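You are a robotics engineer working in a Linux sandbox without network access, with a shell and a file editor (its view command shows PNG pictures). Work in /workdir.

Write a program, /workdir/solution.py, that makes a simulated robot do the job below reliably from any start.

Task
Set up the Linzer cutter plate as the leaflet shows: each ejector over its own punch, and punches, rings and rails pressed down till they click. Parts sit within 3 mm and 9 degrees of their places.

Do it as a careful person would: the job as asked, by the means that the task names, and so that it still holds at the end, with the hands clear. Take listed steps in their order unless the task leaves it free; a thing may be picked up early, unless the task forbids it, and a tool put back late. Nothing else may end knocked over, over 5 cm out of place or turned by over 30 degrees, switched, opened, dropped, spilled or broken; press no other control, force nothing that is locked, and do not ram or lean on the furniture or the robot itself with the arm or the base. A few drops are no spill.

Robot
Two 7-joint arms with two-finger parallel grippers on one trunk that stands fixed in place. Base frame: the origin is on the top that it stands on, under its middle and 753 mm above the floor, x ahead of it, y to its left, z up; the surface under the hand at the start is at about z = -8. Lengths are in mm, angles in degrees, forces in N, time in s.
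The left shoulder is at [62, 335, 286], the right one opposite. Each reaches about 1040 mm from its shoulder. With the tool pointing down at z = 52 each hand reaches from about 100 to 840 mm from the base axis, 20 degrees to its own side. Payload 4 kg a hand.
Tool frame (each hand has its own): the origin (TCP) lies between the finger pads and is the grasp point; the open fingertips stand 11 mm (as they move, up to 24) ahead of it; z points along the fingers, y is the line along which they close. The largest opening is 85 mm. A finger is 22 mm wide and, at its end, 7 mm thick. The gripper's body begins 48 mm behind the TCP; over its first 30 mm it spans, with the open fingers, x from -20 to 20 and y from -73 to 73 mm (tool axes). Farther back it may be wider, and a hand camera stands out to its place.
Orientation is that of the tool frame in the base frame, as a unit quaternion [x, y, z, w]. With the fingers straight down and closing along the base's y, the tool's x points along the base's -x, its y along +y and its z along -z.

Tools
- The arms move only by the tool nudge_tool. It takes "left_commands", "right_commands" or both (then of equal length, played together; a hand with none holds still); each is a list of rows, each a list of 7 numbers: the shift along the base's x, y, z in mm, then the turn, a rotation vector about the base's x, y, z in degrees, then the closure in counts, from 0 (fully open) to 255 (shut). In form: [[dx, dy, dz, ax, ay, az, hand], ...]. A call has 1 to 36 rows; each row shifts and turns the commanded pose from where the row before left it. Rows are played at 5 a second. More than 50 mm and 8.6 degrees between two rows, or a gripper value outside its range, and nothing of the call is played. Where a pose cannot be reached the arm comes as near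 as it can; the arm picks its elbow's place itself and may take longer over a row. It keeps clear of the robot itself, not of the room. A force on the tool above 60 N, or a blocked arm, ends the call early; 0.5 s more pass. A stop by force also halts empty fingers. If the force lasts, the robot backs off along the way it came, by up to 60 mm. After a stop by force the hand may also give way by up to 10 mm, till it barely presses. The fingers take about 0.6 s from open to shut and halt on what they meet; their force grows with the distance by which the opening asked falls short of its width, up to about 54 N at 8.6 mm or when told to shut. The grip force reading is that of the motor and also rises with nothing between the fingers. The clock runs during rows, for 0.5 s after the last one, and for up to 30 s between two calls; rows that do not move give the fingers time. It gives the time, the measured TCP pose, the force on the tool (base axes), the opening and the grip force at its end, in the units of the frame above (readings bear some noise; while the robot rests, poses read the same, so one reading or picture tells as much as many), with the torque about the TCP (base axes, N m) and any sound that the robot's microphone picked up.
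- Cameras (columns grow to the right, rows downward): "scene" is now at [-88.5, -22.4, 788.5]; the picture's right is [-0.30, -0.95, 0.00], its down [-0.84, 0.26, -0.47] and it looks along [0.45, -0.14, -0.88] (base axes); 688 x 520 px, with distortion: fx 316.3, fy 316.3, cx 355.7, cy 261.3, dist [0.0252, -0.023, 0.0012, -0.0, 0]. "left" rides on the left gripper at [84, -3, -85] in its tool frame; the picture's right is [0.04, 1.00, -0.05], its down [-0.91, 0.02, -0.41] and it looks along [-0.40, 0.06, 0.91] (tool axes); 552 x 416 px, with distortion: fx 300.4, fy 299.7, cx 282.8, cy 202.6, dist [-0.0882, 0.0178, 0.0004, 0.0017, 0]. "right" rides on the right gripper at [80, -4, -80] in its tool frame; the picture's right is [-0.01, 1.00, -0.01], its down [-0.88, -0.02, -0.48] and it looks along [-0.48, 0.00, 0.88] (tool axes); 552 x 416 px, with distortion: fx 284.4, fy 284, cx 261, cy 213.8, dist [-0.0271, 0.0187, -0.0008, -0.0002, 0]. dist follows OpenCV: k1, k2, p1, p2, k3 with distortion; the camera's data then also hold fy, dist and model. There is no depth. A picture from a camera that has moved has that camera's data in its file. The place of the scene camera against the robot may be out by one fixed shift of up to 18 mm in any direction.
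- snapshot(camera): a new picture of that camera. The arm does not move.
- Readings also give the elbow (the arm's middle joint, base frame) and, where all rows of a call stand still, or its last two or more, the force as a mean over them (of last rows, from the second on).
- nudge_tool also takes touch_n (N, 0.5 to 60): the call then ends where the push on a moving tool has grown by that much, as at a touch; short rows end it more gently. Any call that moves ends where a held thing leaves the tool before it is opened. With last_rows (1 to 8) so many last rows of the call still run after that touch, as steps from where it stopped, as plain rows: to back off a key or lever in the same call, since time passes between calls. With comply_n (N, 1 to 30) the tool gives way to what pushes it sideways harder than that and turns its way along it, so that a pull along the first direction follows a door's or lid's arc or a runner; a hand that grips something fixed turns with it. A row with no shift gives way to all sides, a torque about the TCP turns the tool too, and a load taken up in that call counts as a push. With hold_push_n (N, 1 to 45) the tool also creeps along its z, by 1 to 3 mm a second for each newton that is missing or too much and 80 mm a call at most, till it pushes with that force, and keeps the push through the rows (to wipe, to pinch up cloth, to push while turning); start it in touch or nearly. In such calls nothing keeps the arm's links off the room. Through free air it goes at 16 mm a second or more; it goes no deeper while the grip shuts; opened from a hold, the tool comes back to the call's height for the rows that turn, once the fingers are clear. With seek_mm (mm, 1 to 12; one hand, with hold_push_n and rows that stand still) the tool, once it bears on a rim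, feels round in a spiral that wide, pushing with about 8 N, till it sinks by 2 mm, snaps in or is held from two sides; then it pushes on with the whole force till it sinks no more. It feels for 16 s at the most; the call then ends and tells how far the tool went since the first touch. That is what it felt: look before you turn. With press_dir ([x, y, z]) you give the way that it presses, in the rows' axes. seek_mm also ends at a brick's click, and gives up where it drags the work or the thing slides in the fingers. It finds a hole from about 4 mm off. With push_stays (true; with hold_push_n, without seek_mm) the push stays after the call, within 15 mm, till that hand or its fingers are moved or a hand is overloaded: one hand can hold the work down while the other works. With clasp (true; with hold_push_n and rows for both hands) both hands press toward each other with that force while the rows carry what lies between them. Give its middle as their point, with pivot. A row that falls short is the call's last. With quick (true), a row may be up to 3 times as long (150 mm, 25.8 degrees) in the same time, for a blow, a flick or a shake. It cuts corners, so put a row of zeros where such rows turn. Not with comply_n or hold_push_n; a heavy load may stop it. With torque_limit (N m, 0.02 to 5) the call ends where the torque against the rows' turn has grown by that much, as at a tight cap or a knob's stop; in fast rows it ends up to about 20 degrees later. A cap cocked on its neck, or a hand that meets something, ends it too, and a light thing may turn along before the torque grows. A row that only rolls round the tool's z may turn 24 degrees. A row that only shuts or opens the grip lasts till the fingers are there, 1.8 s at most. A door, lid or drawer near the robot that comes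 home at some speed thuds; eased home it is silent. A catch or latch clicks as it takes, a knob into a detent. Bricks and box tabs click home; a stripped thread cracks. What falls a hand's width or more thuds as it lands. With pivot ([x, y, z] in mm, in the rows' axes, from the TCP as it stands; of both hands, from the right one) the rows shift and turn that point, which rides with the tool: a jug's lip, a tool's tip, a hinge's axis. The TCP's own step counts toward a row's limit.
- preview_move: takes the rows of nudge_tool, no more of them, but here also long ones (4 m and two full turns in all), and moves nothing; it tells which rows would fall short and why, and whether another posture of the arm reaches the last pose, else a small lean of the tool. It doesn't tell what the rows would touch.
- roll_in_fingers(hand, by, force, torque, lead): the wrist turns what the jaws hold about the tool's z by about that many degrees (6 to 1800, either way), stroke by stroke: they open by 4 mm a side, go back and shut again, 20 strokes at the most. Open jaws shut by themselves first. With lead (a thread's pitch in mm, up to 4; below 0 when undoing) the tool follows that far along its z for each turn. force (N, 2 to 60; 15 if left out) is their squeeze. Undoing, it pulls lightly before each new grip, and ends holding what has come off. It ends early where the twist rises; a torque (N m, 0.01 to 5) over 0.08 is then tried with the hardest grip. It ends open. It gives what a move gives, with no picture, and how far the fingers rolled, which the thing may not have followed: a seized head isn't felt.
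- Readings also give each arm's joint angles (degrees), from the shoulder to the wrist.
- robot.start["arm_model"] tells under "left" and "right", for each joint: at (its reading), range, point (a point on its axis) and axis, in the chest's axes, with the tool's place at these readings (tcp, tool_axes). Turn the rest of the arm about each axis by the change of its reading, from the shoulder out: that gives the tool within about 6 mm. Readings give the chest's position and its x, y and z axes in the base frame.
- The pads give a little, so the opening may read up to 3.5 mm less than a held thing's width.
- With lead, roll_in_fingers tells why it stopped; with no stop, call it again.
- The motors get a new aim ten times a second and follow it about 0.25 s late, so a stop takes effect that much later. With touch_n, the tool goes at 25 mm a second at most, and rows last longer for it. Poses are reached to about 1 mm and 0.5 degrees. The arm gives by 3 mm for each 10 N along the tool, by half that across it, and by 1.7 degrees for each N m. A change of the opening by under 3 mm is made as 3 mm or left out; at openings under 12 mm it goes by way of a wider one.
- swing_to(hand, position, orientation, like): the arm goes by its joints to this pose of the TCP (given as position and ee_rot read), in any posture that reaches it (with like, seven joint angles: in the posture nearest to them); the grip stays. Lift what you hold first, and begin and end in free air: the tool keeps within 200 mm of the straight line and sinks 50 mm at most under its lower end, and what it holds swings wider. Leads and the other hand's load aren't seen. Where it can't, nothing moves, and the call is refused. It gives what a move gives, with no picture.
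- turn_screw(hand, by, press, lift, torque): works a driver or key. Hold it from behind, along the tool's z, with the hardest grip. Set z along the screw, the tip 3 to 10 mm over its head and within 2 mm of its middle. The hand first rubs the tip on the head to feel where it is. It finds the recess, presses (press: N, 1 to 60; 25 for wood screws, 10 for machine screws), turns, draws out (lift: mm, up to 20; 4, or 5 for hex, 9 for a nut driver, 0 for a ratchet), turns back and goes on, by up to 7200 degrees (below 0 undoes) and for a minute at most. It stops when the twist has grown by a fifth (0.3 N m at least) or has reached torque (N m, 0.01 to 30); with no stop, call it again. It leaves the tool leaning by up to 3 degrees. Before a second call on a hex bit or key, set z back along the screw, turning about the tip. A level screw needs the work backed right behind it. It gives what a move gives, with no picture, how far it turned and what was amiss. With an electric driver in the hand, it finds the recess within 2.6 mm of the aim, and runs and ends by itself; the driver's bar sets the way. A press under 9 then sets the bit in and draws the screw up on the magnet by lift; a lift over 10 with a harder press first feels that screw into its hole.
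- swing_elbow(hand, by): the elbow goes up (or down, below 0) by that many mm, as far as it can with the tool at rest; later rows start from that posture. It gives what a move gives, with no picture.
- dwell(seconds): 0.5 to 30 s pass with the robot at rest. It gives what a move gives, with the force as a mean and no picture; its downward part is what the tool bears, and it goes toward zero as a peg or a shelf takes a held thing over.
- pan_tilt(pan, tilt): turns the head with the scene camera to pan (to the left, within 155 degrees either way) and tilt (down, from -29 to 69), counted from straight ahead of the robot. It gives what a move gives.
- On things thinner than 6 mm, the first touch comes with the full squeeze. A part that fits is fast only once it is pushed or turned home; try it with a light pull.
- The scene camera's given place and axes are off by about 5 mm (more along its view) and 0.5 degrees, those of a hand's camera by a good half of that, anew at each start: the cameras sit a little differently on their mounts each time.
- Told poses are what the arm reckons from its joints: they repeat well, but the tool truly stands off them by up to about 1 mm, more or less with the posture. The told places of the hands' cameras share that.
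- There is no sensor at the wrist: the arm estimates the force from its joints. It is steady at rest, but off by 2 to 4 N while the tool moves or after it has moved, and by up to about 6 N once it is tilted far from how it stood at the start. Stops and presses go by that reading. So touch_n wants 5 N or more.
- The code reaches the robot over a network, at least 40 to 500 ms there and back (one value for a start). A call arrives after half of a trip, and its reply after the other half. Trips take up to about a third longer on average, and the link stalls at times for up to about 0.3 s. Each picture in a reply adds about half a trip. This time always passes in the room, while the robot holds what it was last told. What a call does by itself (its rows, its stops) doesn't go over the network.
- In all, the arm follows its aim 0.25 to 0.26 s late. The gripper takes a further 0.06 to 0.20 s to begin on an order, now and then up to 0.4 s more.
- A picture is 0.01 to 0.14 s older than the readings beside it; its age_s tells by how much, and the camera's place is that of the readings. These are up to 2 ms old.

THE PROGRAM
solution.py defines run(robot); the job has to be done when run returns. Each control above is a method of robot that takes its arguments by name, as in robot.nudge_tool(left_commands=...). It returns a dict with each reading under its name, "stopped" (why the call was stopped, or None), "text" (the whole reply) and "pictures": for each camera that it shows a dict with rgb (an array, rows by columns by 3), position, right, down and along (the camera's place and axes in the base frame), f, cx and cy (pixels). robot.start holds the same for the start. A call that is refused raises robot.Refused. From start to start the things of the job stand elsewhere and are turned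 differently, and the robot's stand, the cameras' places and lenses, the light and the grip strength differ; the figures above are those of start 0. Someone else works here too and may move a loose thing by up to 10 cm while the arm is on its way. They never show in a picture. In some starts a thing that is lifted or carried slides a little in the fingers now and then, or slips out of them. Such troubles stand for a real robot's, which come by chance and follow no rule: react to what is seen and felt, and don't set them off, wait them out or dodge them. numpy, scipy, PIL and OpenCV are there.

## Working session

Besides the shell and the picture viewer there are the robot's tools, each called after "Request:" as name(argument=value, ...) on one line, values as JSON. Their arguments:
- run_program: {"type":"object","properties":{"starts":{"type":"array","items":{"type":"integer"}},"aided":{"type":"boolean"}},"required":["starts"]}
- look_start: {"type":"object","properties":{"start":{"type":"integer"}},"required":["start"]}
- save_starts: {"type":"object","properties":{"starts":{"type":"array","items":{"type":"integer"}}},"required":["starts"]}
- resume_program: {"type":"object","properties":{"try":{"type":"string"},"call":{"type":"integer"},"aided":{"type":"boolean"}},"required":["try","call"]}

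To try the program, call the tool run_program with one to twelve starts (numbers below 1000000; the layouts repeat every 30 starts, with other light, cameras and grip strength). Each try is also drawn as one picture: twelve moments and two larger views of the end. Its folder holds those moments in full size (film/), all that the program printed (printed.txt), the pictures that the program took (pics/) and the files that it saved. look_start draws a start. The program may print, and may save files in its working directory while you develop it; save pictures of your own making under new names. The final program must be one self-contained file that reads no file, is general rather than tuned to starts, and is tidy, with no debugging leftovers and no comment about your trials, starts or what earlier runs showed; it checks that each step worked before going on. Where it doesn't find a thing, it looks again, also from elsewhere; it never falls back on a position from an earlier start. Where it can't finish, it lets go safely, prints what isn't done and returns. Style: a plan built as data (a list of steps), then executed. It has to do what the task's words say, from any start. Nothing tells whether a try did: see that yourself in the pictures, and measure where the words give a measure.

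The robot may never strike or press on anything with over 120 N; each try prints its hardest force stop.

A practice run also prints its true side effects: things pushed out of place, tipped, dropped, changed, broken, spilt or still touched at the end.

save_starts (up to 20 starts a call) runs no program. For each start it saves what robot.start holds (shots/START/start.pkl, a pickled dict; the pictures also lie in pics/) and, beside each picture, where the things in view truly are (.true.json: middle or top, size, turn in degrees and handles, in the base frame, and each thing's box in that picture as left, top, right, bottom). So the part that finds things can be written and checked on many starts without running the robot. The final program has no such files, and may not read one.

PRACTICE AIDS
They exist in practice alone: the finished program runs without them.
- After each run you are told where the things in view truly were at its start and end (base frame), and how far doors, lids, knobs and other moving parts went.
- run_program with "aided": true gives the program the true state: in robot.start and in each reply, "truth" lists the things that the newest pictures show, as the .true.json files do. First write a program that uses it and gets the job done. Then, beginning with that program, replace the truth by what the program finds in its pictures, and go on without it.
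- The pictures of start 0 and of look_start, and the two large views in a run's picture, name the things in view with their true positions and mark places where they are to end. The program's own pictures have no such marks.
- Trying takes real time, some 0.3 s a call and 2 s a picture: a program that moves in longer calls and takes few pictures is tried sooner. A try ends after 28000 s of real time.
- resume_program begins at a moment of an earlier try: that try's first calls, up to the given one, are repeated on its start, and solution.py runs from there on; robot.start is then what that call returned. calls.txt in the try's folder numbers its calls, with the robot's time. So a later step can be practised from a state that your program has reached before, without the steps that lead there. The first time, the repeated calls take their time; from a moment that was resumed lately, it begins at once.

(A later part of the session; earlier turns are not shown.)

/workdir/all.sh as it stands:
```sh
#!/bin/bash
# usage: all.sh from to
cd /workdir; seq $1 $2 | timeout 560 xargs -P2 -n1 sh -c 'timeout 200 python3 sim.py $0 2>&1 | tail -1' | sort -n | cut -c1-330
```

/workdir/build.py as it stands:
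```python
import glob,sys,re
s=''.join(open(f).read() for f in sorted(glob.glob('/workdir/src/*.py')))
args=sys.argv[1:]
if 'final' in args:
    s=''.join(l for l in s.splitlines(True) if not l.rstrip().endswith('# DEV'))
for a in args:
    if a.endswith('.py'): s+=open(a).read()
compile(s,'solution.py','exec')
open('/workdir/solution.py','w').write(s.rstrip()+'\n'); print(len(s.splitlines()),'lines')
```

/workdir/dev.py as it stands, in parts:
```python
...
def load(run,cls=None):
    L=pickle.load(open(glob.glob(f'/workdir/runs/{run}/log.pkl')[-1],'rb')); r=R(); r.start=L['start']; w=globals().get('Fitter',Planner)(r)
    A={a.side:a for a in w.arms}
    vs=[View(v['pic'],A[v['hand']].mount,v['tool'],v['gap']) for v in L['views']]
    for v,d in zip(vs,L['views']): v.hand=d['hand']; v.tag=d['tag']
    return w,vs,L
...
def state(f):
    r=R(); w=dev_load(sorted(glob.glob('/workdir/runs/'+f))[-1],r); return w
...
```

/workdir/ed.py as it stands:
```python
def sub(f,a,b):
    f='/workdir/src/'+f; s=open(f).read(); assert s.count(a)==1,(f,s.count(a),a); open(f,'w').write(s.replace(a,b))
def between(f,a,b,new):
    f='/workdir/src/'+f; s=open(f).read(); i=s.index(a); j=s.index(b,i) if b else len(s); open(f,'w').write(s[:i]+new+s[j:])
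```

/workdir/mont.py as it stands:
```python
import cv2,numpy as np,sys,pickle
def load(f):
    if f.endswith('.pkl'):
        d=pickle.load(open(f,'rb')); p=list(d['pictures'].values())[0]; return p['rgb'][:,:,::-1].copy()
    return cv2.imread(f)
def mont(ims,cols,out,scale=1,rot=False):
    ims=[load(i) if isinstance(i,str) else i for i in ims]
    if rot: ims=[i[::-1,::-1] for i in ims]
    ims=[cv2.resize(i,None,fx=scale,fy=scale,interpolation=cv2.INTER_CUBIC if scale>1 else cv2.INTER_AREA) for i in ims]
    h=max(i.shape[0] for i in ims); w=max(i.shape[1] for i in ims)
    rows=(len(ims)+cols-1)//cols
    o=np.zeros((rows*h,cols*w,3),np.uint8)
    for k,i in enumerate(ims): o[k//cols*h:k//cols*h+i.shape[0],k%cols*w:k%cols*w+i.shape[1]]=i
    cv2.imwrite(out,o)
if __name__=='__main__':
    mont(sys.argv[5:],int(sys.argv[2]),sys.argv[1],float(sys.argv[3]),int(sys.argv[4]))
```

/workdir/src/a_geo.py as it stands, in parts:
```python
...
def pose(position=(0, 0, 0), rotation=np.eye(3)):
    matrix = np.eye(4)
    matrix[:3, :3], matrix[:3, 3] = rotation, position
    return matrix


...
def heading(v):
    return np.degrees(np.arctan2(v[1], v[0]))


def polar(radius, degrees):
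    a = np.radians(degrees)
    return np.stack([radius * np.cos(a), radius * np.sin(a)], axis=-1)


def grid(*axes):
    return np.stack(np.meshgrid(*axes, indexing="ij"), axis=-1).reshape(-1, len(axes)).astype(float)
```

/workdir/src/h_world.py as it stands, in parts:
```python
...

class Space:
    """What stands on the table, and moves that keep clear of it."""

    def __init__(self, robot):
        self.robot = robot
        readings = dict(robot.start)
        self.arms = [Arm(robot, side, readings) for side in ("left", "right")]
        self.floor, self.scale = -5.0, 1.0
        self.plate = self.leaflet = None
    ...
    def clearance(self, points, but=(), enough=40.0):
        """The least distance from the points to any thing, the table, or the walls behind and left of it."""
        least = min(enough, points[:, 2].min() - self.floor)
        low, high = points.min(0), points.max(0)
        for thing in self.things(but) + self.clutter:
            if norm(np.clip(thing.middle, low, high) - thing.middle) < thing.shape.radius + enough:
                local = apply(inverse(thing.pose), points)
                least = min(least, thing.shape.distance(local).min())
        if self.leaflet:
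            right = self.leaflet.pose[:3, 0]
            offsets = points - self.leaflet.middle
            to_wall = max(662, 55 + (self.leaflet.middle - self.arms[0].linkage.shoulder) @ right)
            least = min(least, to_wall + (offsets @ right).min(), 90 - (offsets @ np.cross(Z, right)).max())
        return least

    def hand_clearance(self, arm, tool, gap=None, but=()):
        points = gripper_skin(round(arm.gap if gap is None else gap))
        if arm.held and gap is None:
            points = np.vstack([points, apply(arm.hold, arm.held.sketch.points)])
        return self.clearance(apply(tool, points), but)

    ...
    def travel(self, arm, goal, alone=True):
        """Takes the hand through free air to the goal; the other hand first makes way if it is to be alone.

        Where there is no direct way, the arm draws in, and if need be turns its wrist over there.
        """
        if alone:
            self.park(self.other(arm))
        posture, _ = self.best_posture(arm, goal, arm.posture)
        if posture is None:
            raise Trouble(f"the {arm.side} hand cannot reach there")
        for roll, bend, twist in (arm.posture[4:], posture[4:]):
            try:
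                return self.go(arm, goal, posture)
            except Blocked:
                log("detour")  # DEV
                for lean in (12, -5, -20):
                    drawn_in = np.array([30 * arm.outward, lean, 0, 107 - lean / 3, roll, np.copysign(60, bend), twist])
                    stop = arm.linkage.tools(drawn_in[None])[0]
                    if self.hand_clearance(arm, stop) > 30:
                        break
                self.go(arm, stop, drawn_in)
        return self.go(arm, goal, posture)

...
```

Request:
run_program(starts=[28,19,16,21], aided=true)

```text
start 28: the program ran to its end; ended at 7 s after 5 calls; force stops 0; side effects: none; picture: runs/024_start28/film.png
truly, at the start (base frame, mm): star ejector middle [215.0, 280.0, 16.0], turned 150.0 degrees; heart ejector middle [396.0, 420.0, 16.0], turned -60.0 degrees; diamond ejector middle [305.0, 308.0, 16.0], turned -129.0 degrees; star punch middle [299.0, 503.0, 12.0], turned 81.0 degrees; fluted ring middle [275.0, -165.0, 23.0], turned 137.0 degrees; heart punch middle [193.0, 415.0, 20.0], turned -137.0 degrees; fluted ring middle [402.0, -154.0, 23.0], turned 94.0 degrees; diamond punch middle [327.0, 416.0, 19.0], turned -121.0 degrees; fluted ring middle [193.0, -94.0, 12.0], turned 112.0 degrees; roller rail middle [376.0, -257.0, 23.0], turned -168.0 degrees; roller rail middle [513.0, -251.0, 16.0], turned -156.0 degrees; cutter plate leaflet middle [579.0, 71.0, 132.0], turned -86.0 degrees; ring board middle [358.0, -242.0, 4.0], turned -81.0 degrees; cutter plate middle [347.0, 63.0, 11.0], turned -84.0 degrees; punch board middle [290.0, 340.0, 4.0], turned -84.0 degrees; green towel middle [343.0, -531.0, 24.0], its own corners [[374.0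, -486.0, 2.0], [243.0, -585.0, 25.0], [356.0, -471.0, 0.0], [485.0, -491.0, 3.0]], 16% lying open
truly, at the end (base frame, mm): heart ejector middle [396.0, 420.0, 16.0], turned -60.0 degrees; diamond ejector middle [305.0, 308.0, 16.0], turned -129.0 degrees; star punch middle [299.0, 503.0, 12.0], turned 81.0 degrees; fluted ring middle [402.0, -154.0, 23.0], turned 94.0 degrees; diamond punch middle [327.0, 416.0, 19.0], turned -121.0 degrees; roller rail middle [376.0, -257.0, 23.0], turned -168.0 degrees; roller rail middle [513.0, -251.0, 16.0], turned -156.0 degrees; cutter plate leaflet middle [579.0, 71.0, 132.0], turned -86.0 degrees; cutter plate middle [347.0, 63.0, 11.0], turned -84.0 degrees; ring board middle [358.0, -242.0, 4.0], turned -81.0 degrees; punch board middle [290.0, 340.0, 4.0], turned -84.0 degrees

start 19: the program ran to its end; ended at 6 s after 5 calls; force stops 0; side effects: none; picture: runs/024_start19/film.png
truly, at the start (base frame, mm): star ejector middle [272.0, 384.0, 19.0], turned -161.0 degrees; heart ejector middle [369.0, 321.0, 19.0], turned -59.0 degrees; diamond ejector middle [189.0, 249.0, 19.0], turned -23.0 degrees; star punch middle [202.0, 313.0, 26.0], turned -120.0 degrees; fluted ring middle [264.0, -184.0, 26.0], turned -72.0 degrees; heart punch middle [202.0, -94.0, 11.0], turned 44.0 degrees; fluted ring middle [177.0, -382.0, 20.0], turned -152.0 degrees; diamond punch middle [195.0, 76.0, 10.0], turned -140.0 degrees; fluted ring middle [207.0, -247.0, 26.0], turned 47.0 degrees; roller rail middle [335.0, -281.0, 26.0], turned 102.0 degrees; roller rail middle [396.0, -279.0, 26.0], turned 116.0 degrees; cutter plate leaflet middle [589.0, 20.0, 138.0], turned -88.0 degrees; cutter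 plate middle [345.0, 27.0, 14.0], turned -87.0 degrees; green towel middle [316.0, -559.0, 26.0], its own corners [[350.0, -517.0, 4.0], [213.0, -606.0, 27.0], [333.0, -500.0, 2.0], [461.0, -529.0, 5.0]], 16% lying open; ring board middle [319.0, -284.0, 6.0], turned -78.0 degrees; punch board middle [332.0, 312.0, 6.0], turned -95.0 degrees
truly, at the end (base frame, mm): star ejector middle [272.0, 384.0, 19.0], turned -161.0 degrees; heart ejector middle [369.0, 321.0, 19.0], turned -59.0 degrees; roller rail middle [335.0, -281.0, 26.0], turned 102.0 degrees; roller rail middle [396.0, -279.0, 26.0], turned 116.0 degrees; cutter plate leaflet middle [589.0, 20.0, 138.0], turned -88.0 degrees; ring board middle [319.0, -284.0, 6.0], turned -78.0 degrees; cutter plate middle [345.0, 27.0, 14.0], turned -87.0 degrees; green towel middle [316.0, -559.0, 26.0], its own corners [[350.0, -517.0, 4.0], [213.0, -606.0, 27.0], [333.0, -500.0, 2.0], [461.0, -529.0, 5.0]], 16% lying open; punch board middle [332.0, 312.0, 6.0], turned -95.0 degrees

start 16: the program ran to its end; ended at 9 s after 5 calls; force stops 0; side effects: none; picture: runs/024_start16/film.png
truly, at the start (base frame, mm): star ejector middle [355.0, 363.0, 13.0], turned 96.0 degrees; heart ejector middle [449.0, 497.0, 0.0], turned 121.0 degrees; diamond ejector middle [276.0, 252.0, 13.0], turned -138.0 degrees; star punch middle [262.0, 345.0, 20.0], turned -42.0 degrees; fluted ring middle [286.0, -180.0, 20.0], turned -174.0 degrees; heart punch middle [354.0, 291.0, 17.0], turned -62.0 degrees; fluted ring middle [206.0, -21.0, 8.0], turned -57.0 degrees; diamond punch middle [315.0, 497.0, 3.0], turned -163.0 degrees; fluted ring middle [173.0, -384.0, 8.0], turned 21.0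 degrees; roller rail middle [335.0, -257.0, 14.0], turned -95.0 degrees; roller rail middle [459.0, -328.0, 11.0], turned 60.0 degrees; cutter plate leaflet middle [604.0, 80.0, 129.0], turned -93.0 degrees; cutter plate middle [353.0, 60.0, 7.0], turned -91.0 degrees; ring board middle [326.0, -266.0, -2.0], turned -112.0 degrees; punch board middle [359.0, 335.0, -2.0], turned -91.0 degrees; green towel middle [287.0, -523.0, 18.0], its own corners [[323.0, -483.0, -4.0], [181.0, -563.0, 20.0], [307.0, -465.0, -6.0], [433.0, -502.0, -3.0]], 16% lying open
truly, at the end (base frame, mm): star ejector middle [355.0, 363.0, 13.0], turned 96.0 degrees; heart ejector middle [449.0, 497.0, 0.0], turned 121.0 degrees; diamond ejector middle [276.0, 252.0, 13.0], turned -138.0 degrees; star punch middle [262.0, 345.0, 20.0], turned -42.0 degrees; fluted ring middle [286.0, -180.0, 20.0], turned -174.0 degrees; heart punch middle [354.0, 291.0, 17.0], turned -62.0 degrees; diamond punch middle [315.0, 497.0, 3.0], turned -163.0 degrees; roller rail middle [335.0, -257.0, 14.0], turned -95.0 degrees; roller rail middle [459.0, -328.0, 11.0], turned 60.0 degrees; cutter plate leaflet middle [604.0, 80.0, 129.0], turned -93.0 degrees; cutter plate middle [353.0, 60.0, 7.0], turned -91.0 degrees; punch board middle [359.0, 335.0, -2.0], turned -91.0 degrees; ring board middle [326.0, -266.0, -2.0], turned -112.0 degrees

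start 21: the program ran to its end; ended at 6 s after 5 calls; force stops 0; side effects: none; picture: runs/024_start21/film.png
truly, at the start (base frame, mm): star ejector middle [327.0, 320.0, 10.0], turned -63.0 degrees; heart ejector middle [420.0, 261.0, 10.0], turned 89.0 degrees; diamond ejector middle [321.0, 177.0, 10.0], turned -123.0 degrees; star punch middle [186.0, 360.0, 1.0], turned -6.0 degrees; fluted ring middle [234.0, -332.0, 17.0], turned 153.0 degrees; heart punch middle [232.0, 307.0, 14.0], turned -82.0 degrees; fluted ring middle [215.0, -396.0, 17.0], turned -106.0 degrees; diamond punch middle [435.0, -25.0, 1.0], turned 77.0 degrees; fluted ring middle [380.0, -341.0, 17.0], turned -15.0 degrees; roller rail middle [322.0, -404.0, 11.0], turned -71.0 degrees; roller rail middle [339.0, -540.0, 6.0], turned 1.0 degrees; cutter plate leaflet middle [564.0, -110.0, 130.0], turned -88.0 degrees; ring board middle [328.0, -391.0, -3.0], turned -88.0 degrees; green towel middle [281.0, -702.0, 17.0], its own corners [[316.0, -660.0, -5.0], [178.0, -747.0, 19.0], [299.0, -643.0, -7.0], [427.0, -674.0, -4.0]], 16% lying open; cutter plate middle [321.0, -116.0, 5.0], turned -88.0 degrees
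truly, at the end (base frame, mm): heart ejector middle [420.0, 261.0, 10.0], turned 89.0 degrees; fluted ring middle [234.0, -332.0, 17.0], turned 153.0 degrees; diamond punch middle [435.0, -25.0, 1.0], turned 77.0 degrees; fluted ring middle [380.0, -341.0, 17.0], turned -15.0 degrees; roller rail middle [322.0, -404.0, 11.0], turned -71.0 degrees; roller rail middle [339.0, -540.0, 6.0], turned 1.0 degrees; cutter plate leaflet middle [564.0, -110.0, 130.0], turned -88.0 degrees; ring board middle [328.0, -391.0, -3.0], turned -88.0 degrees; cutter plate middle [321.0, -116.0, 5.0], turned -88.0 degrees; green towel middle [281.0, -702.0, 17.0], its own corners [[316.0, -660.0, -5.0], [178.0, -747.0, 19.0], [299.0, -643.0, -7.0], [427.0, -674.0, -4.0]], 16% lying open
```

```bash
cd /workdir && python3 build.py; ls runs/024_start28/pics; python3 - <<'E'
import cv2,glob,numpy as np
rows=[]
for s in (28,16,21):
    fs=sorted(glob.glob(f'/workdir/runs/024_start{s}/pics/*scene.png'))[-2:]
    rows.append(np.vstack([cv2.imread(f) for f in fs]))
cv2.imwrite('/tmp/a.png',np.hstack(rows))
E
```

```text
2057 lines
000_left.json
000_left.png
000_right.json
000_right.png
000_scene.json
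000_scene.png
003_scene.json
003_scene.png
005_scene.json
005_scene.png
```

View /tmp/a.png

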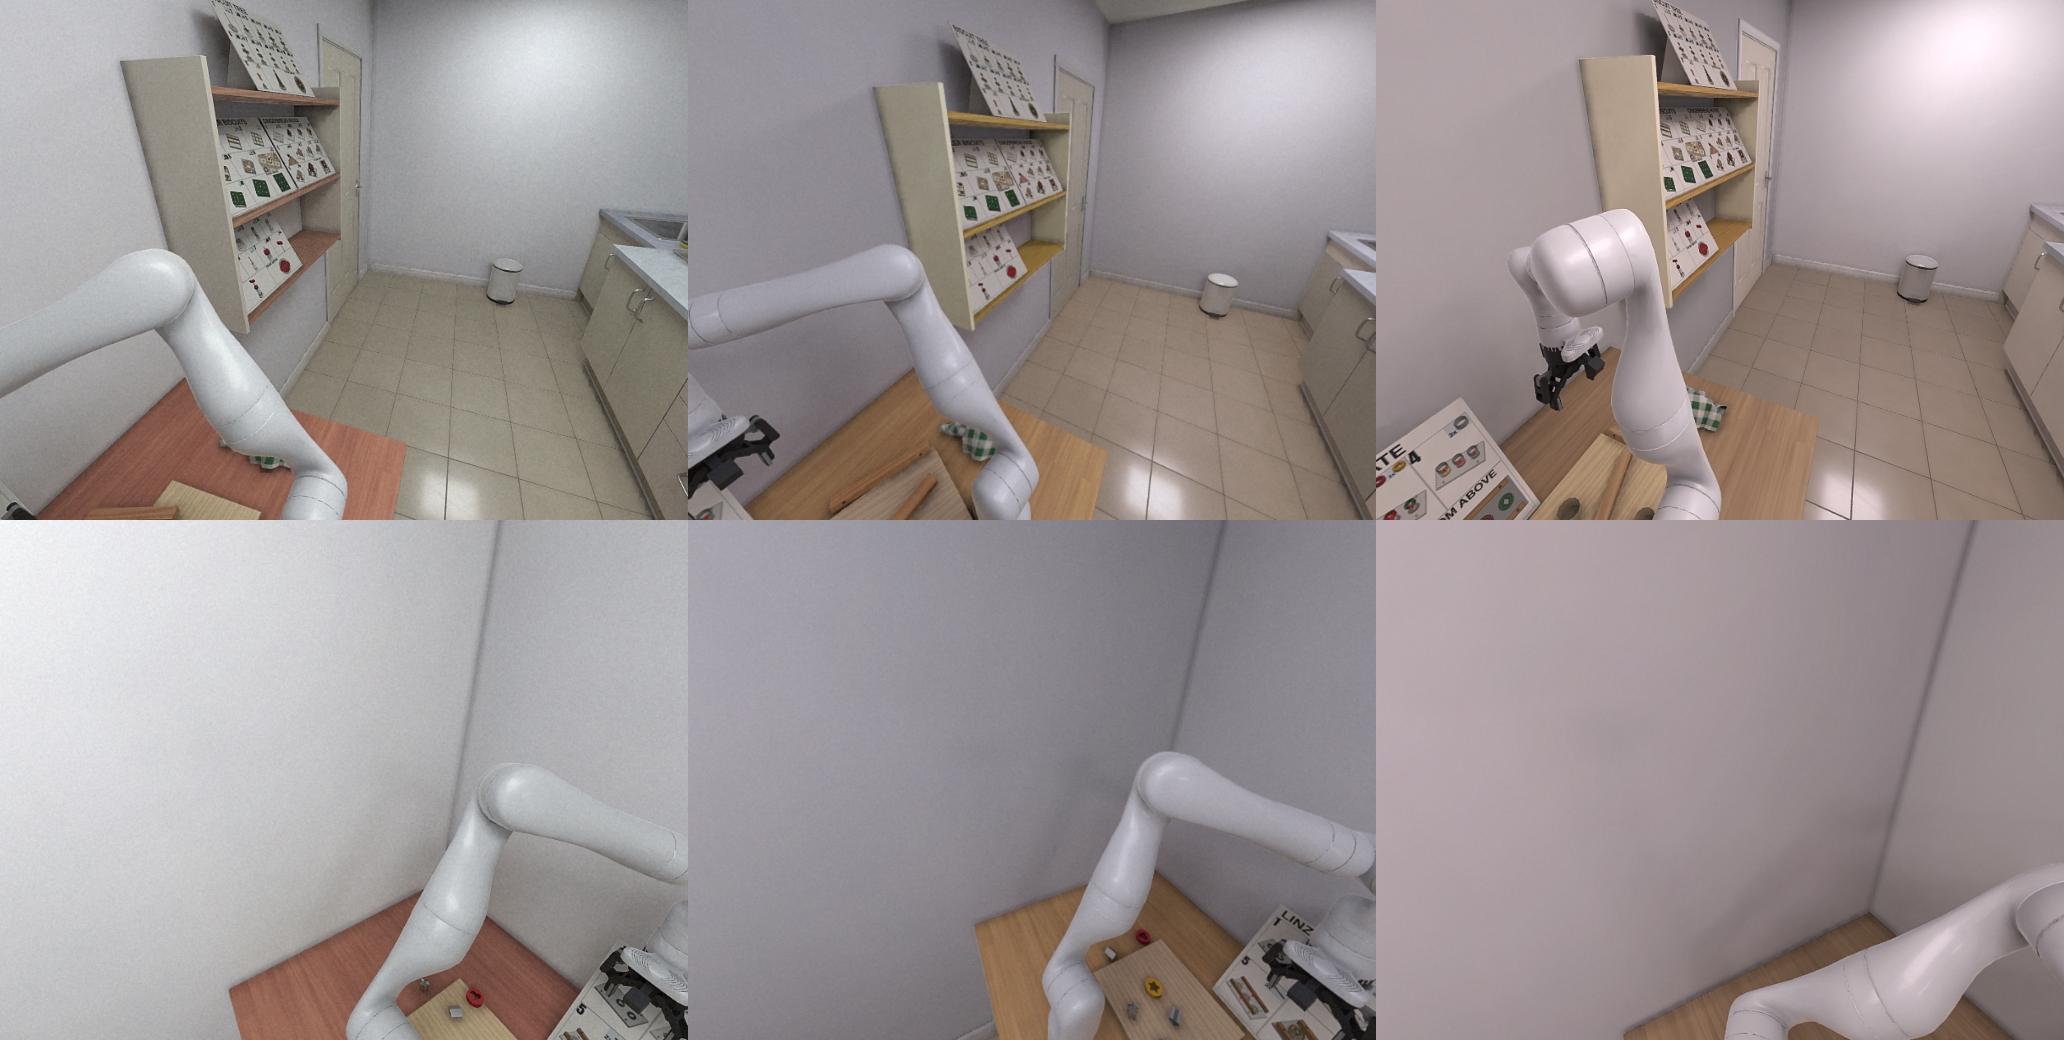

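```bash
cd /workdir && cat > v5.py <<'E'
from dev import *
for s,lf,yaw,pts,corner in ((28,[579,71,132],-86,[(121,61),(205,56),(243,333)],(449,875-520)),(16,[604,80,129],-93,[(873-688,87),(938-688,82),(969-688,330)],(1160-688,848-520)),(21,[564,-110,130],-88,[(1579-1376,59),(1650-1376,55),(1667-1376,305)],(1869-1376,912-520))):
    def ray(name,px):
        j=json.load(open(f'runs/024_start{s}/pics/{name}_scene.json'))
        K=np.array([[j['f'],0,j['cx']],[0,j.get('fy',j['f']),j['cy']],[0,0,1]])
        u=cv2.undistortPoints(np.array([[px]],float),K,np.array(j['dist']))[0,0]
        return np.array(j['position']),u[0]*np.array(j['right'])+u[1]*np.array(j['down'])+np.array(j['along'])
    r=np.r_[polar(1,yaw),0]; b=np.cross(Z,r); lf=np.array(lf,float)
    e,d=ray('005',corner); c=e+d*(-e[2]/d[2]); print(s,'corner r,b',(c-lf)@r,(c-lf)@b)
    wall=(c-lf)@b
    e,d=ray('003',pts[0]); p=e+d*((wall-(e-lf)@b)/(d@b)); side=(p-lf)@r; print('  side',side,'z',p[2])
    for q in pts[1:]:
        e,d=ray('003',q); p=e+d*((side-(e-lf)@r)/(d@r)); print('  front b',(p-lf)@b,'z',p[2])
for run in ('023_start178','023_start169','022_start166','022_start171'):
    w=state(run+'/state*.pkl'); print(run,w.leaflet.middle,heading(w.leaflet.pose[:3,0]))
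E
python3 v5.py; grep -B3 -A3 -E '(-789|-807|-799)\.[0-9]+ +6' runs/02[0-3]*/log.txt runs/019*/log.txt | grep -E 'blocked|travel' | cut -c1-250
```

```text
28 corner r,b -743.2031064927589 134.37894395734565
  side 765.7471861543526 z 977.8509849803827
  front b -124.23642865005944 z 972.7820389616759
  front b -97.06729305393816 z 232.0752106154082
16 corner r,b -777.8276566459721 225.6021969103112
  side 848.6047755027766 z 991.0454232055197
  front b -49.626144999980674 z 986.182093506089
  front b -25.39607195216903 z 155.8809896977241
21 corner r,b -701.6530718904302 107.94661533376639
  side 788.3785849529934 z 967.4399852395234
  front b -129.91416817557726 z 966.4065977458222
  front b -117.84760692539587 z 198.96766175532468
023_start178 [581.39  63.09 136.71] -86.25536254666038
023_start169 [591.32  38.53 138.58] -87.42384899613359
022_start166 [605.93  92.9  131.16] -93.08863007477211
022_start171 [563.57 -89.61 129.75] -88.481535532436
runs/022_start154/log.txt-[918 v49] travel right [201.82  37.29  81.34] 46 [ 47.  30. -31. 139. 123.  20.  53.] [ 2. -0.  2.  0.  2. -0. -3.] 2.0
runs/022_start154/log.txt-[919 v50] blocked right [201.  37.  80.] [200.  50.  81.] [ 48.  30. -29. 139. 126.  20.  51.] [69. 47.  0. 86. -1. 73. -2.] ('limbs', True, 22, 'margin', 14, [35, 11, -27, -37, -38, -32, 22, 40, 40, 40]) ('limbs', True, 22,
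runs/022_start154/log.txt:[926 v50] travel right [ 452.15 -807.45  639.72] 37 [-30.  12.   0. 103. 126.  60.  51.] [20.  0. 24.  1. -1. -5. -4.] 1.0
runs/022_start154/log.txt-[933 v50] travel right [199.58  49.66  81.34] 37 [69. 47.  0. 86. -1. 73. -2.] [-14.   3. -25.  -1.  17.   2. -16.] 1.0
```

```bash
cd /workdir && python3 - <<'E'
from ed import *
sub('h_world.py','''to any thing, the table, or the walls behind and left of it."""''','''to any thing, the table, the walls behind and left of it, or the shelf."""''')
between('h_world.py','''            right = self.leaflet.pose[:3, 0]''','''        return least
''','''            right = self.leaflet.pose[:3, 0]
            beside, behind = [right, np.cross(Z, right)] @ (points - self.leaflet.middle).T
            left_wall = min(LEFT_WALL, (self.arms[0].linkage.shoulder - self.leaflet.middle) @ right - 55)
            to_shelf = np.maximum(SHELF_SIDE - beside, SHELF_FRONT - behind)
            least = min(least, beside.min() - left_wall, BACK_WALL - behind.max(), to_shelf.min())
''')
sub('h_world.py','''class Space:''','''# How far the free room reaches from the leaflet's middle, to its right and behind it.
LEFT_WALL, BACK_WALL, SHELF_SIDE, SHELF_FRONT = -662.0, 90.0, 750.0, -170.0


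class Space:''')
sub('h_world.py','''                for lean in (12, -5, -20):
                    drawn_in = np.array([30 * arm.outward, lean,''','''                for lean, swing in grid((12, -5, -20), (20, 0, 45)):
                    drawn_in = np.array([swing * arm.outward, lean,''')
sub('h_world.py','if self.hand_clearance(arm, stop) > 30:','if self.hand_clearance(arm, stop) > 38:')
E
python3 build.py; grep -E 'assign|inspect|TROUBLE|=====|end ' runs/023_start186/log.txt | head -42 | cut -c1-200; ./all.sh 0 29
```

```text
2062 lines
[446 v14] assign rail [ 373. -218.   24.] 0.71 2.9 []
[533 v14] assign rail [ 464. -261.   19.] 0.81 2.8 [(0.51, 1.7)]
[596 v14] assign diamond ejector [362. 333.  17.] 0.81 3.6 []
[597 v14] assign heart ejector [243. 298.  17.] 0.82 3.3 []
[598 v14] assign star ejector [252. 363.  17.] 0.8 3.3 [(0.28, 1.8)]
[606 v14] assign ring [ 276. -129.   25.] 0.65 3.0 []
[606 v14] assign ring [ 180. -293.   12.] 0.75 2.9 []
[606 v14] assign ring [ 253. -224.   24.] 0.69 2.7 [(0.16, 1.5)]
[620 v14] assign star punch [441. 323.  24.] 0.48 2.6 []
[621 v14] assign diamond punch [477. 414.  23.] 0.72 2.4 []
[622 v14] assign heart punch [ 401. -478.   11.] 0.59 1.6 [(0.55, 1.5)]
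[622 v14] ===== star punch in its pocket call 47
[648 v16] inspect star punch left {'star punch': (0.59, 2.89), 'heart punch': (0.39, 2.11), 'diamond punch': (0.44, 2.3)} moved [-0.32 -0.33  0.21] [0.61, 0.56]
[648 v16] end star punch 1.0 0.20846982113281307
[648 v16] end star punch -1.0 0.075
[687 v20] ===== heart punch in its pocket call 86
[720 v30] assign heart punch [468. 412.  17.] 0.71 2.4 [(0.55, 2.4)]
[735 v32] inspect heart punch left {'heart punch': (0.62, 2.55), 'diamond punch': (0.5, 1.91)} moved [-1.65  1.01  1.53] [0.56, 0.68]
[735 v32] end heart punch -0.0 0.075
[735 v32] end heart punch 0.0 0.075
[737 v32] TROUBLE neither hand can get at the heart punch
[750 v34] inspect heart punch left {'heart punch': (0.58, 2.37), 'diamond punch': (0.47, 1.83)} moved [-0.23 -0.16  0.29] [0.62, 0.54]
[750 v34] end heart punch -0.01 0.075
[750 v34] end heart punch 0.01 0.075
[752 v34] TROUBLE neither hand can get at the heart punch
[767 v36] inspect heart punch left {'heart punch': (0.6, 2.43), 'diamond punch': (0.49, 1.93)} moved [ 0.17 -0.18  0.18] [0.61, 0.58]
[767 v36] end heart punch 0.0 0.075
[767 v36] end heart punch -0.0 0.075
[769 v36] TROUBLE neither hand can get at the heart punch
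[785 v39] assign heart punch [419. 274.  23.] 0.69 2.5 [(0.66, 2.1)]
[804 v41] inspect heart punch left {'heart punch': (0.43, 2.27), 'diamond punch': (0.72, 3.2)} moved [ 0.06  1.29 -1.04] [0.8, 0.63]
[804 v41] end diamond punch 0.0 0.126211395875106
[804 v41] end diamond punch -0.0 0.025880180275995087
[804 v41] TROUBLE what seemed the heart punch is the diamond punch
[823 v43] inspect heart punch left {'heart punch': (0.62, 2.88), 'diamond punch': (0.37, 2.05)} moved [-10.91  -1.75  -4.11] [0.63, 0.61]
[823 v43] end heart punch 0.0 0.1322362291879368
[823 v43] end heart punch -0.0 0.05204564338455917
[870 v47] inspect heart punch left {'heart punch': (0.63, 2.95), 'diamond punch': (0.36, 2.12)} moved [-0.04  0.01 -0.49] [0.68, 0.57]
[870 v47] end heart punch 1.0 0.15124241131950472
[870 v47] end heart punch -1.0 0.075
[908 v51] ===== diamond punch in its pocket call 220
[925 v53] inspect diamond punch left {'diamond punch': (0.71, 3.16)} moved [0.91 0.69 0.03] [0.62, 0.79]
0 done 11 28s rows 2122 swings 9 detours 0 short 0 carries 16 high [109 114 117] rows 192 defl 46 {}
1 done 11 32s rows 2502 swings 47 detours 1 short 0 carries 20 high [123 125 125] rows 247 defl 34 {}
2 done 11 26s rows 2158 swings 17 detours 1 short 0 carries 18 high [103 116 117] rows 192 defl 33 {}
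3 done 11 32s rows 2385 swings 23 detours 0 short 0 carries 19 high [111 118 126] rows 243 defl 34 {}
4 done 11 27s rows 1998 swings 19 detours 1 short 0 carries 17 high [103 112 115] rows 203 defl 34 {}
5 done 11 31s rows 2262 swings 12 detours 0 short 0 carries 19 high [118 121 192] rows 221 defl 34 {}
6 done 11 34s rows 2579 swings 9 detours 1 short 0 carries 20 high [115 119 132] rows 240 defl 38 {}
7 done 11 39s rows 1946 swings 26 detours 0 short 0 carries 17 high [103 118 121] rows 240 defl 40 {}
8 done 11 45s rows 2216 swings 28 detours 0 short 0 carries 18 high [110 125 154] rows 245 defl 49 {}
9 done 11 23s rows 2241 swings 14 detours 0 short 0 carries 19 high [107 122 126] rows 201 defl 32 {}
10 done 11 26s rows 2509 swings 15 detours 0 short 0 carries 20 high [122 126 126] rows 251 defl 36 {}
11 done 11 32s rows 1954 swings 20 detours 2 short 0 carries 16 high [116 119 119] rows 179 defl 35 {}
12 done 11 32s rows 1978 swings 12 detours 0 short 0 carries 16 high [104 107 109] rows 196 defl 36 {}
13 done 11 25s rows 2030 swings 20 detours 0 short 0 carries 16 high [106 110 126] rows 167 defl 38 {}
14 done 11 34s rows 2516 swings 13 detours 0 short 0 carries 21 high [115 125 141] rows 223 defl 34 {}
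15 done 11 34s rows 2080 swings 27 detours 0 short 0 carries 17 high [119 124 155] rows 197 defl 35 {}
16 done 11 27s rows 2167 swings 13 detours 2 short 0 carries 18 high [114 118 126] rows 216 defl 35 {}
17 done 11 31s rows 2246 swings 24 detours 1 short 0 carries 19 high [119 122 131] rows 213 defl 34 {}
18 done 11 26s rows 2166 swings 11 detours 0 short 0 carries 18 high [119 124 194] rows 234 defl 47 {}
19 done 11 32s rows 2158 swings 13 detours 0 short 0 carries 16 high [108 111 128] rows 207 defl 32 {}
20 done 11 32s rows 2396 swings 17 detours 1 short 0 carries 18 high [109 113 125] rows 208 defl 33 {}
21 done 11 45s rows 2459 swings 22 detours 1 short 0 carries 21 high [116 117 135] rows 230 defl 39 {}
22 done 11 36s rows 2303 swings 12 detours 0 short 0 carries 18 high [108 110 116] rows 211 defl 39 {}
23 done 11 41s rows 2405 swings 13 detours 2 short 0 carries 20 high [115 117 117] rows 242 defl 32 {'left hand has no clear way': 1}
24 done 11 29s rows 2235 swings 11 detours 1 short 0 carries 17 high [105 106 114] rows 204 defl 41 {}
25 done 11 34s rows 2124 swings 11 detours 0 short 0 carries 17 high [107 127 130] rows 202 defl 35 {}
26 done 11 29s rows 2266 swings 13 detours 0 short 0 carries 18 high [103 119 194] rows 261 defl 33 {}
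27 done 11 28s rows 1970 swings 17 detours 0 short 0 carries 17 high [110 122 125] rows 193 defl 54 {}
28 done 11 35s rows 2467 swings 16 detours 1 short 0 carries 20 high [105 122 131] rows 220 defl 35 {}
29 done 11 29s rows 2194 swings 8 detours 0 short 0 carries 18 high [119 121 122] rows 227 defl 48 {}
```

```bash
cd /workdir && python3 build.py final && python3 - <<'E'
import ast,re,collections
src=open('/workdir/solution.py').read(); t=ast.parse(src)
words=collections.Counter(re.findall(r'[A-Za-z_]\w*',src))
for n in ast.walk(t):
    names=[]
    if isinstance(n,(ast.FunctionDef,ast.ClassDef)): names=[n.name]
    elif isinstance(n,ast.Name) and isinstance(n.ctx,ast.Store): names=[n.id]
    elif isinstance(n,ast.Attribute) and isinstance(n.ctx,ast.Store): names=[n.attr]
    elif isinstance(n,(ast.Import,ast.ImportFrom)): names=[a.asname or a.name for a in n.names]
    for k in names:
        if words[k]<2: print('unused',k,n.lineno)
for f in ast.walk(t):
    if isinstance(f,ast.FunctionDef):
        st={n.id for n in ast.walk(f) if isinstance(n,ast.Name) and isinstance(n.ctx,ast.Store)}|{a.arg for a in f.args.args}
        ld={n.id for n in ast.walk(f) if isinstance(n,ast.Name) and isinstance(n.ctx,ast.Load)}
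        if st-ld-{'_','self'}: print('local unused',f.name,st-ld-{'_','self'})
print([ (i+1,len(l)) for i,l in enumerate(src.split('\n')) if len(l)>125])
E
grep -nE 'DEV|_LOG|log\(|keep|open\(|pickle' solution.py | grep -v 'np.log'; sed -n '1,205p' solution.py
```

```text
1980 lines
unused run 1962
local unused strain {'points'}
[(243, 126), (1172, 126), (1265, 134), (1562, 142), (1819, 129), (1869, 130)]
707:        """Bends each posture by the least that reaches the goal; keeps those within the joints' ranges."""
955:    """What stands on the table, and moves that keep clear of it."""
1004:        """Whether the arm keeps off the room and the other arm on its way through these postures."""
1879:        """Puts the held part on a free place; if that keeps failing, lowers it where it is."""
"""Sets up the Linzer cutter plate: punches, ejectors, fluted rings and roller rails.

Every part is a prism. Its pose is found by matching its edges to the hand cameras' pictures,
first where it lies, then between the fingers, and at last on the plate.
Lengths are in mm. A pose is a 4 x 4 matrix; a part's origin is the middle of its underside.
"""
import re
from collections import namedtuple
from copy import copy
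from functools import cached_property, lru_cache
from itertools import permutations

import cv2
import numpy as np
from scipy import ndimage
from scipy.spatial import ConvexHull, cKDTree
from scipy.spatial.transform import Rotation

# --------------------------------------------------------------------------- geometry

X, Y, Z = np.eye(3)
DOWN = np.diag([-1.0, 1.0, -1.0])


def norm(v):
    return np.linalg.norm(v, axis=-1)


def unit(v):
    v = np.asarray(v, float)
    return v / np.maximum(norm(v), 1e-9)[..., None]


def turn(vector):
    """Rotation matrices from rotation vectors in degrees."""
    vector = np.asarray(vector, float)
    flat = Rotation.from_rotvec(np.radians(vector).reshape(-1, 3)).as_matrix()
    return flat.reshape(vector.shape[:-1] + (3, 3))


def turn_vector(matrix):
    return Rotation.from_matrix(matrix).as_rotvec(degrees=True)


def angle_between(a, b):
    return np.degrees(np.arccos(np.clip(np.sum(unit(a) * unit(b), axis=-1), -1, 1)))


def turn_onto(a, b):
    """The least rotation that takes direction a to direction b."""
    axis = np.cross(a, b)
    if norm(axis) < 1e-9:
        axis = np.cross(a, [0.6, 0.8, 0.1])
    return turn(unit(axis) * angle_between(a, b))


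def pose(position=(0, 0, 0), rotation=np.eye(3)):
    matrix = np.eye(4)
    matrix[:3, :3], matrix[:3, 3] = rotation, position
    return matrix


def inverse(p):
    return pose(-p[:3, :3].T @ p[:3, 3], p[:3, :3].T)


def apply(p, points):
    return np.asarray(points) @ p[:3, :3].T + p[:3, 3]


def shifted(p, shift):
    return pose(p[:3, 3] + shift, p[:3, :3])


def turned(p, rotation, about):
    return pose(about + rotation @ (p[:3, 3] - about), rotation @ p[:3, :3])


def heading(v):
    return np.degrees(np.arctan2(v[1], v[0]))


def polar(radius, degrees):
    a = np.radians(degrees)
    return np.stack([radius * np.cos(a), radius * np.sin(a)], axis=-1)


def grid(*axes):
    return np.stack(np.meshgrid(*axes, indexing="ij"), axis=-1).reshape(-1, len(axes)).astype(float)


# --------------------------------------------------------------------------- shapes

CONVEX, CONCAVE, SMOOTH = range(3)


def circle(radius, corners=32):
    return polar(radius, np.arange(corners) * 360 / corners)


def rectangle(length, width):
    return np.array([[1, 1], [-1, 1], [-1, -1], [1, -1]]) * [length / 2, width / 2]


def side_normals(outline):
    along = unit(np.roll(outline, -1, 0) - outline)
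    return np.c_[along[:, 1], -along[:, 0]]


def widened(outline, by):
    """The outline moved outward; sharp points are cut off."""
    after = side_normals(outline)
    corners = []
    for point, a, b in zip(outline, np.roll(after, 1, 0), after):
        if by > 0 and a @ b < -0.1 and a[0] * b[1] > a[1] * b[0]:
            mid = unit(a + b)
            corners += [point + by * (n + mid) / (1 + n @ mid) for n in (a, b)]
        else:
            corners.append(point + by * (a + b) / (1 + a @ b))
    return np.array(corners)


class Shape:
    """A body made of upright walls. A wall is (outline, low, high, is_hole, stands_on_floor)."""

    BOUNDS = np.vstack([np.c_[circle(1, 24), np.zeros(24)], Z, -Z])

    def __init__(self, walls, spacing=2.0):
        edges, sides, solids = [], [], []
        for index, (outline, low, high, hole, floored) in enumerate(walls):
            normals = np.c_[side_normals(outline) * (-1 if hole else 1), np.zeros(len(outline))]
            for i, (a, b) in enumerate(zip(outline, np.roll(outline, -1, 0))):
                n, before, along = normals[i], normals[i - 1], unit(np.r_[b - a, 0])
                sides.append(np.r_[a, b - a, low, high])
                count = int(np.ceil(norm(b - a) / spacing))
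                step = norm(b - a) / count
                for xy in a + np.outer(np.arange(count) + 0.5, b - a) / count:
                    edges.append([*xy, high, *along, *n, *Z, step, CONVEX, index])
                    edges.append([*xy, low, *along, *n, *(Z if floored else -Z), step,
                                  CONCAVE if floored else CONVEX, index])
                kind = SMOOTH if n @ before > 0.62 else CONCAVE if before @ along > 0 else CONVEX
                count = int(np.ceil((high - low) / spacing))
                step = (high - low) / count
                for z in low + step * (np.arange(count) + 0.5):
                    edges.append([*a, z, *Z, *n, *before, step, kind, index])
            if not hole:
                solids.append(np.array([[*p, z] for p in outline for z in (low, high)]))
        edges = np.array(edges)
        self.points, self.along, self.face_a, self.face_b = np.split(edges[:, :12], 4, axis=1)
        self.length, self.kind, self.wall = edges[:, 12:].T
        self.sides = np.array(sides, np.float32)
        self.extents = np.array([(corners @ self.BOUNDS.T).max(0) for corners in solids])
        self.outline, _, self.height = walls[0][:3]
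        self.corners = solids[0]
        self.middle = Z * self.height / 2
        self.radius = norm(self.corners - self.middle).max()
        self.crosswise = abs(self.along @ (X if self.radius > 2 * self.height else Z)) < 0.9

    def visible(self, eye):
        """Indices of the edge points that show from the eye, given in the body's own frame."""
        rays = eye - self.points
        a, b = (rays * self.face_a).sum(1) > 0, (rays * self.face_b).sum(1) > 0
        facing = np.where(self.kind == CONVEX, a | b, np.where(self.kind == CONCAVE, a & b, a ^ b))
        index = np.flatnonzero(facing & (self.length > 0))
        px, py, pz = self.points[index].astype(np.float32).T[..., None]
        rx, ry, rz = unit(rays[index]).astype(np.float32).T[..., None]
        ax, ay, ex, ey, low, high = self.sides.T
        cross = rx * ey - ry * ex + np.float32(1e-9)
        reach = ((ax - px) * ey - (ay - py) * ex) / cross
        share = ((ax - px) * ry - (ay - py) * rx) / cross
        z = pz + reach * rz
        hidden = (reach > 0.2) & (share >= 0) & (share <= 1) & (z > low) & (z < high)
        return index[~hidden.any(1)]

    def distance(self, points):
        """How far the points (in the body's frame) lie outside it; holes count as filled."""
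        reach = points @ self.BOUNDS.T
        distance = (reach - self.extents.max(0)).max(1)
        near = distance < 15
        distance[near] = (reach[near][:, None] - self.extents).max(2).min(1)
        return distance


# --------------------------------------------------------------------------- the kit and the gripper

# Proportions of the kit for a plate 240 mm long; its true scale is measured.
DECK, BOSS, PITCH, PIN_X, PIN_Y, TALL, RECESS = 14.0, 5.0, 74.3, 85.4, 58.3, 29.0, 6.2
HALF_HEART = np.array([[11.25, 0.7], [12.5, 4.5], [11.4, 8.5], [8.35, 11.05], [4.1, 10.95]])
FIGURES = {  # core outline, the punch's margin around it, turns that map it onto itself
    "star": (polar(np.tile([12.45, 6.4], 5), 90 + 36 * np.arange(10)), 1.0, 5),
    "heart": (np.vstack([[0, -12.05], HALF_HEART, [0, 7.25], HALF_HEART[::-1] * [-1, 1]]), 0.0, 1),
    "diamond": (np.array([[9.7, 0], [0, 13.55], [-9.7, 0], [0, -13.55]]), 0.65, 2),
}
KIT = [(kind, name) for kind in ("punch", "ejector") for name in FIGURES] + [("ring", "")] * 3 + [("rail", "")] * 2


def figure(name, play=0.0):
    core, margin, _ = FIGURES[name]
    return widened(core, margin + play)


def flutes(radius, corners):
    a = np.arange(corners) * 360 / corners
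    return polar(radius + 0.52 * np.cos(np.radians(12 * a)) - 0.09 * np.cos(np.radians(24 * a)), a)
```

```bash
cd /workdir && sed -n '1,96p;126,150p' src/g_arm.py
```

```text
# --------------------------------------------------------------------------- arms

JOINT_GIVE = np.array([0.065] * 4 + [0.2] * 3)  # degrees by which each joint yields to 1 N m
TOOL_GIVE = 0.27  # mm by which the tool yields on top of that to 1 N along it


class Trouble(Exception):
    """A step went wrong in a way that a fresh look and a new attempt may mend."""


class Lost(Trouble):
    """The part at hand is not where it was thought to be."""


class Blocked(Trouble):
    """The hand has no clear way from where it is."""


class Slack(Trouble):
    """The part stands in the seat, but the seat does not take hold of it."""


class Linkage:
    """An arm's kinematics, from the model that the robot tells."""

    def __init__(self, model, chest):
        self.points, self.axes = np.array(model["point"]) + chest, unit(model["axis"])
        self.tcp, self.tool = np.array(model["tcp"]) + chest, np.array(model["tool_axes"]).T
        self.low, self.high = np.array(model["range"]).T
        self.tcp, self.tool, self.points, self.axes = (v[0] for v in self.forward(-np.array([model["at"]])))
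        self.shoulder = np.r_[self.points[0, :2], self.points[1, 2]]
        self.upper, self.fore, self.hand = np.diff([*self.points[1::2, 2], self.tcp[2]])

    def forward(self, postures):
        """TCP positions, tool axes, joint points and joint axes for rows of joint angles."""
        rotation, shift, points, axes = np.tile(np.eye(3), (len(postures), 1, 1)), 0.0, [], []
        for point, axis, angles in zip(self.points, self.axes, np.transpose(postures)):
            points.append(rotation @ point + shift)
            axes.append(rotation @ axis)
            rotation = rotation @ turn(angles[:, None] * axis)
            shift = points[-1] - rotation @ point
        return rotation @ self.tcp + shift, rotation @ self.tool, np.stack(points, 1), np.stack(axes, 1)

    def tools(self, postures):
        return [pose(*pair) for pair in zip(*self.forward(postures)[:2])]

    def follow(self, postures, goal, rounds=7):
        """Bends each posture by the least that reaches the goal; keeps those within the joints' ranges."""
        for _ in range(rounds):
            tcp, tool, points, axes = self.forward(postures)
            error = np.c_[(goal[:3, 3] - tcp) / 300, np.radians(turn_vector(goal[:3, :3] @ tool.transpose(0, 2, 1)))]
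            rates = np.concatenate([np.cross(axes, tcp[:, None] - points) / 300, axes], axis=2)
            step = rates @ np.linalg.solve(rates.transpose(0, 2, 1) @ rates + 1e-4 * np.eye(6), error[..., None])
            postures = postures + np.clip(np.degrees(step[..., 0]), -20, 20)
        return postures[(abs(error).max(1) < 0.004) & (self.room(postures).min(1) > 1.5)]

    def trace(self, posture, path):
        """The postures that the arm takes when its tool is led along the path; None if a joint runs out."""
        postures = [posture[None]]
        for tool in path:
            postures.append(self.follow(postures[-1], tool, 4))
            if not len(postures[-1]):
                return None
        return np.vstack(postures)

    def raised(self, posture, tool, rise):
        """The tool pose and posture after as much of the rise as is in reach."""
        for share in (1, 0.6, 0.3):
            top = shifted(tool, Z * rise * share)
            for bent in self.follow(posture[None], top):
                if self.room(bent)[3] > 12:
                    return top, bent
        return tool, posture

    def sweep(self, first, last, bulge):
        """Postures, a row apart, in which the wrist turns evenly while the TCP goes round the shoulder.

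        The bulge takes the TCP farther from the shoulder in the middle of its way.
        """
        ends = self.forward(np.array([first, last]))[0] - self.shoulder

        def postures(count):
            radius, bearing, height = np.linspace(*np.c_[norm(ends[:, :2]), heading(ends.T), ends[:, 2]], count).T
            radius = radius + bulge * np.sin(np.linspace(0, np.pi, count))
            line, rows = np.c_[polar(radius, bearing), height] + self.shoulder, np.linspace(first, last, count)
            for _ in range(8):
                tcp, _, points, axes = self.forward(rows)
                rates = np.cross(axes, tcp[:, None] - points)[:, :4]
                step = rates @ np.linalg.solve(rates.transpose(0, 2, 1) @ rates + 3000 * np.eye(3), (line - tcp)[..., None])
                rows[:, :4] = np.clip(rows[:, :4] + np.degrees(step[..., 0]), self.low[:4] + 3, self.high[:4] - 3)
            return rows

        tcp, tool = self.forward(postures(40))[:2]
        turning = norm(turn_vector(tool[1:] @ tool[:-1].transpose(0, 2, 1))).max() / 8.2
        return postures(int(39 * max(turning, norm(np.diff(tcp, axis=0)).max() / 40)) + 2)

    def strain(self, postures):
        """Grows as postures near the joints' ends, straighten the wrist or swing the elbow aside."""
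        _, _, points, axes = self.forward(postures)
        cramped = (np.maximum(0, [30, 20, 30, 8, 30, 20, 40] - self.room(postures)) ** 2).sum(1) / 60
        return (cramped + 10 * axes[:, 3, 2] ** 2 + np.maximum(0, 18 - abs(postures[:, 5])) / 3
                + (postures[:, [0, 2, 4]] ** 2).sum(1) / 100 ** 2)

    def spine(self, postures, whole=False):
        """Points along the middle of the upper arm, forearm and wrist; the whole has the shoulder and hand, too."""
        tcp, _, points, _ = self.forward(postures)
        if whole:
            points = np.concatenate([points, (0.3 * points[:, -1] + 0.7 * tcp)[:, None]], axis=1)
        return np.concatenate([points[:, 2 - whole:], (points[:, 1:-1] + points[:, 2:]) / 2], axis=1)

    def apart(self, postures, points):
        """How near the arm's middle comes to the points in each posture."""
        return norm(self.spine(postures, True)[:, :, None] - points).min((1, 2))


class Arm:
    """One arm with its gripper and camera."""

    def __init__(self, robot, side, readings):
        self.robot, self.side, self.readings = robot, side, readings
        self.outward = 1 if side == "left" else -1
```

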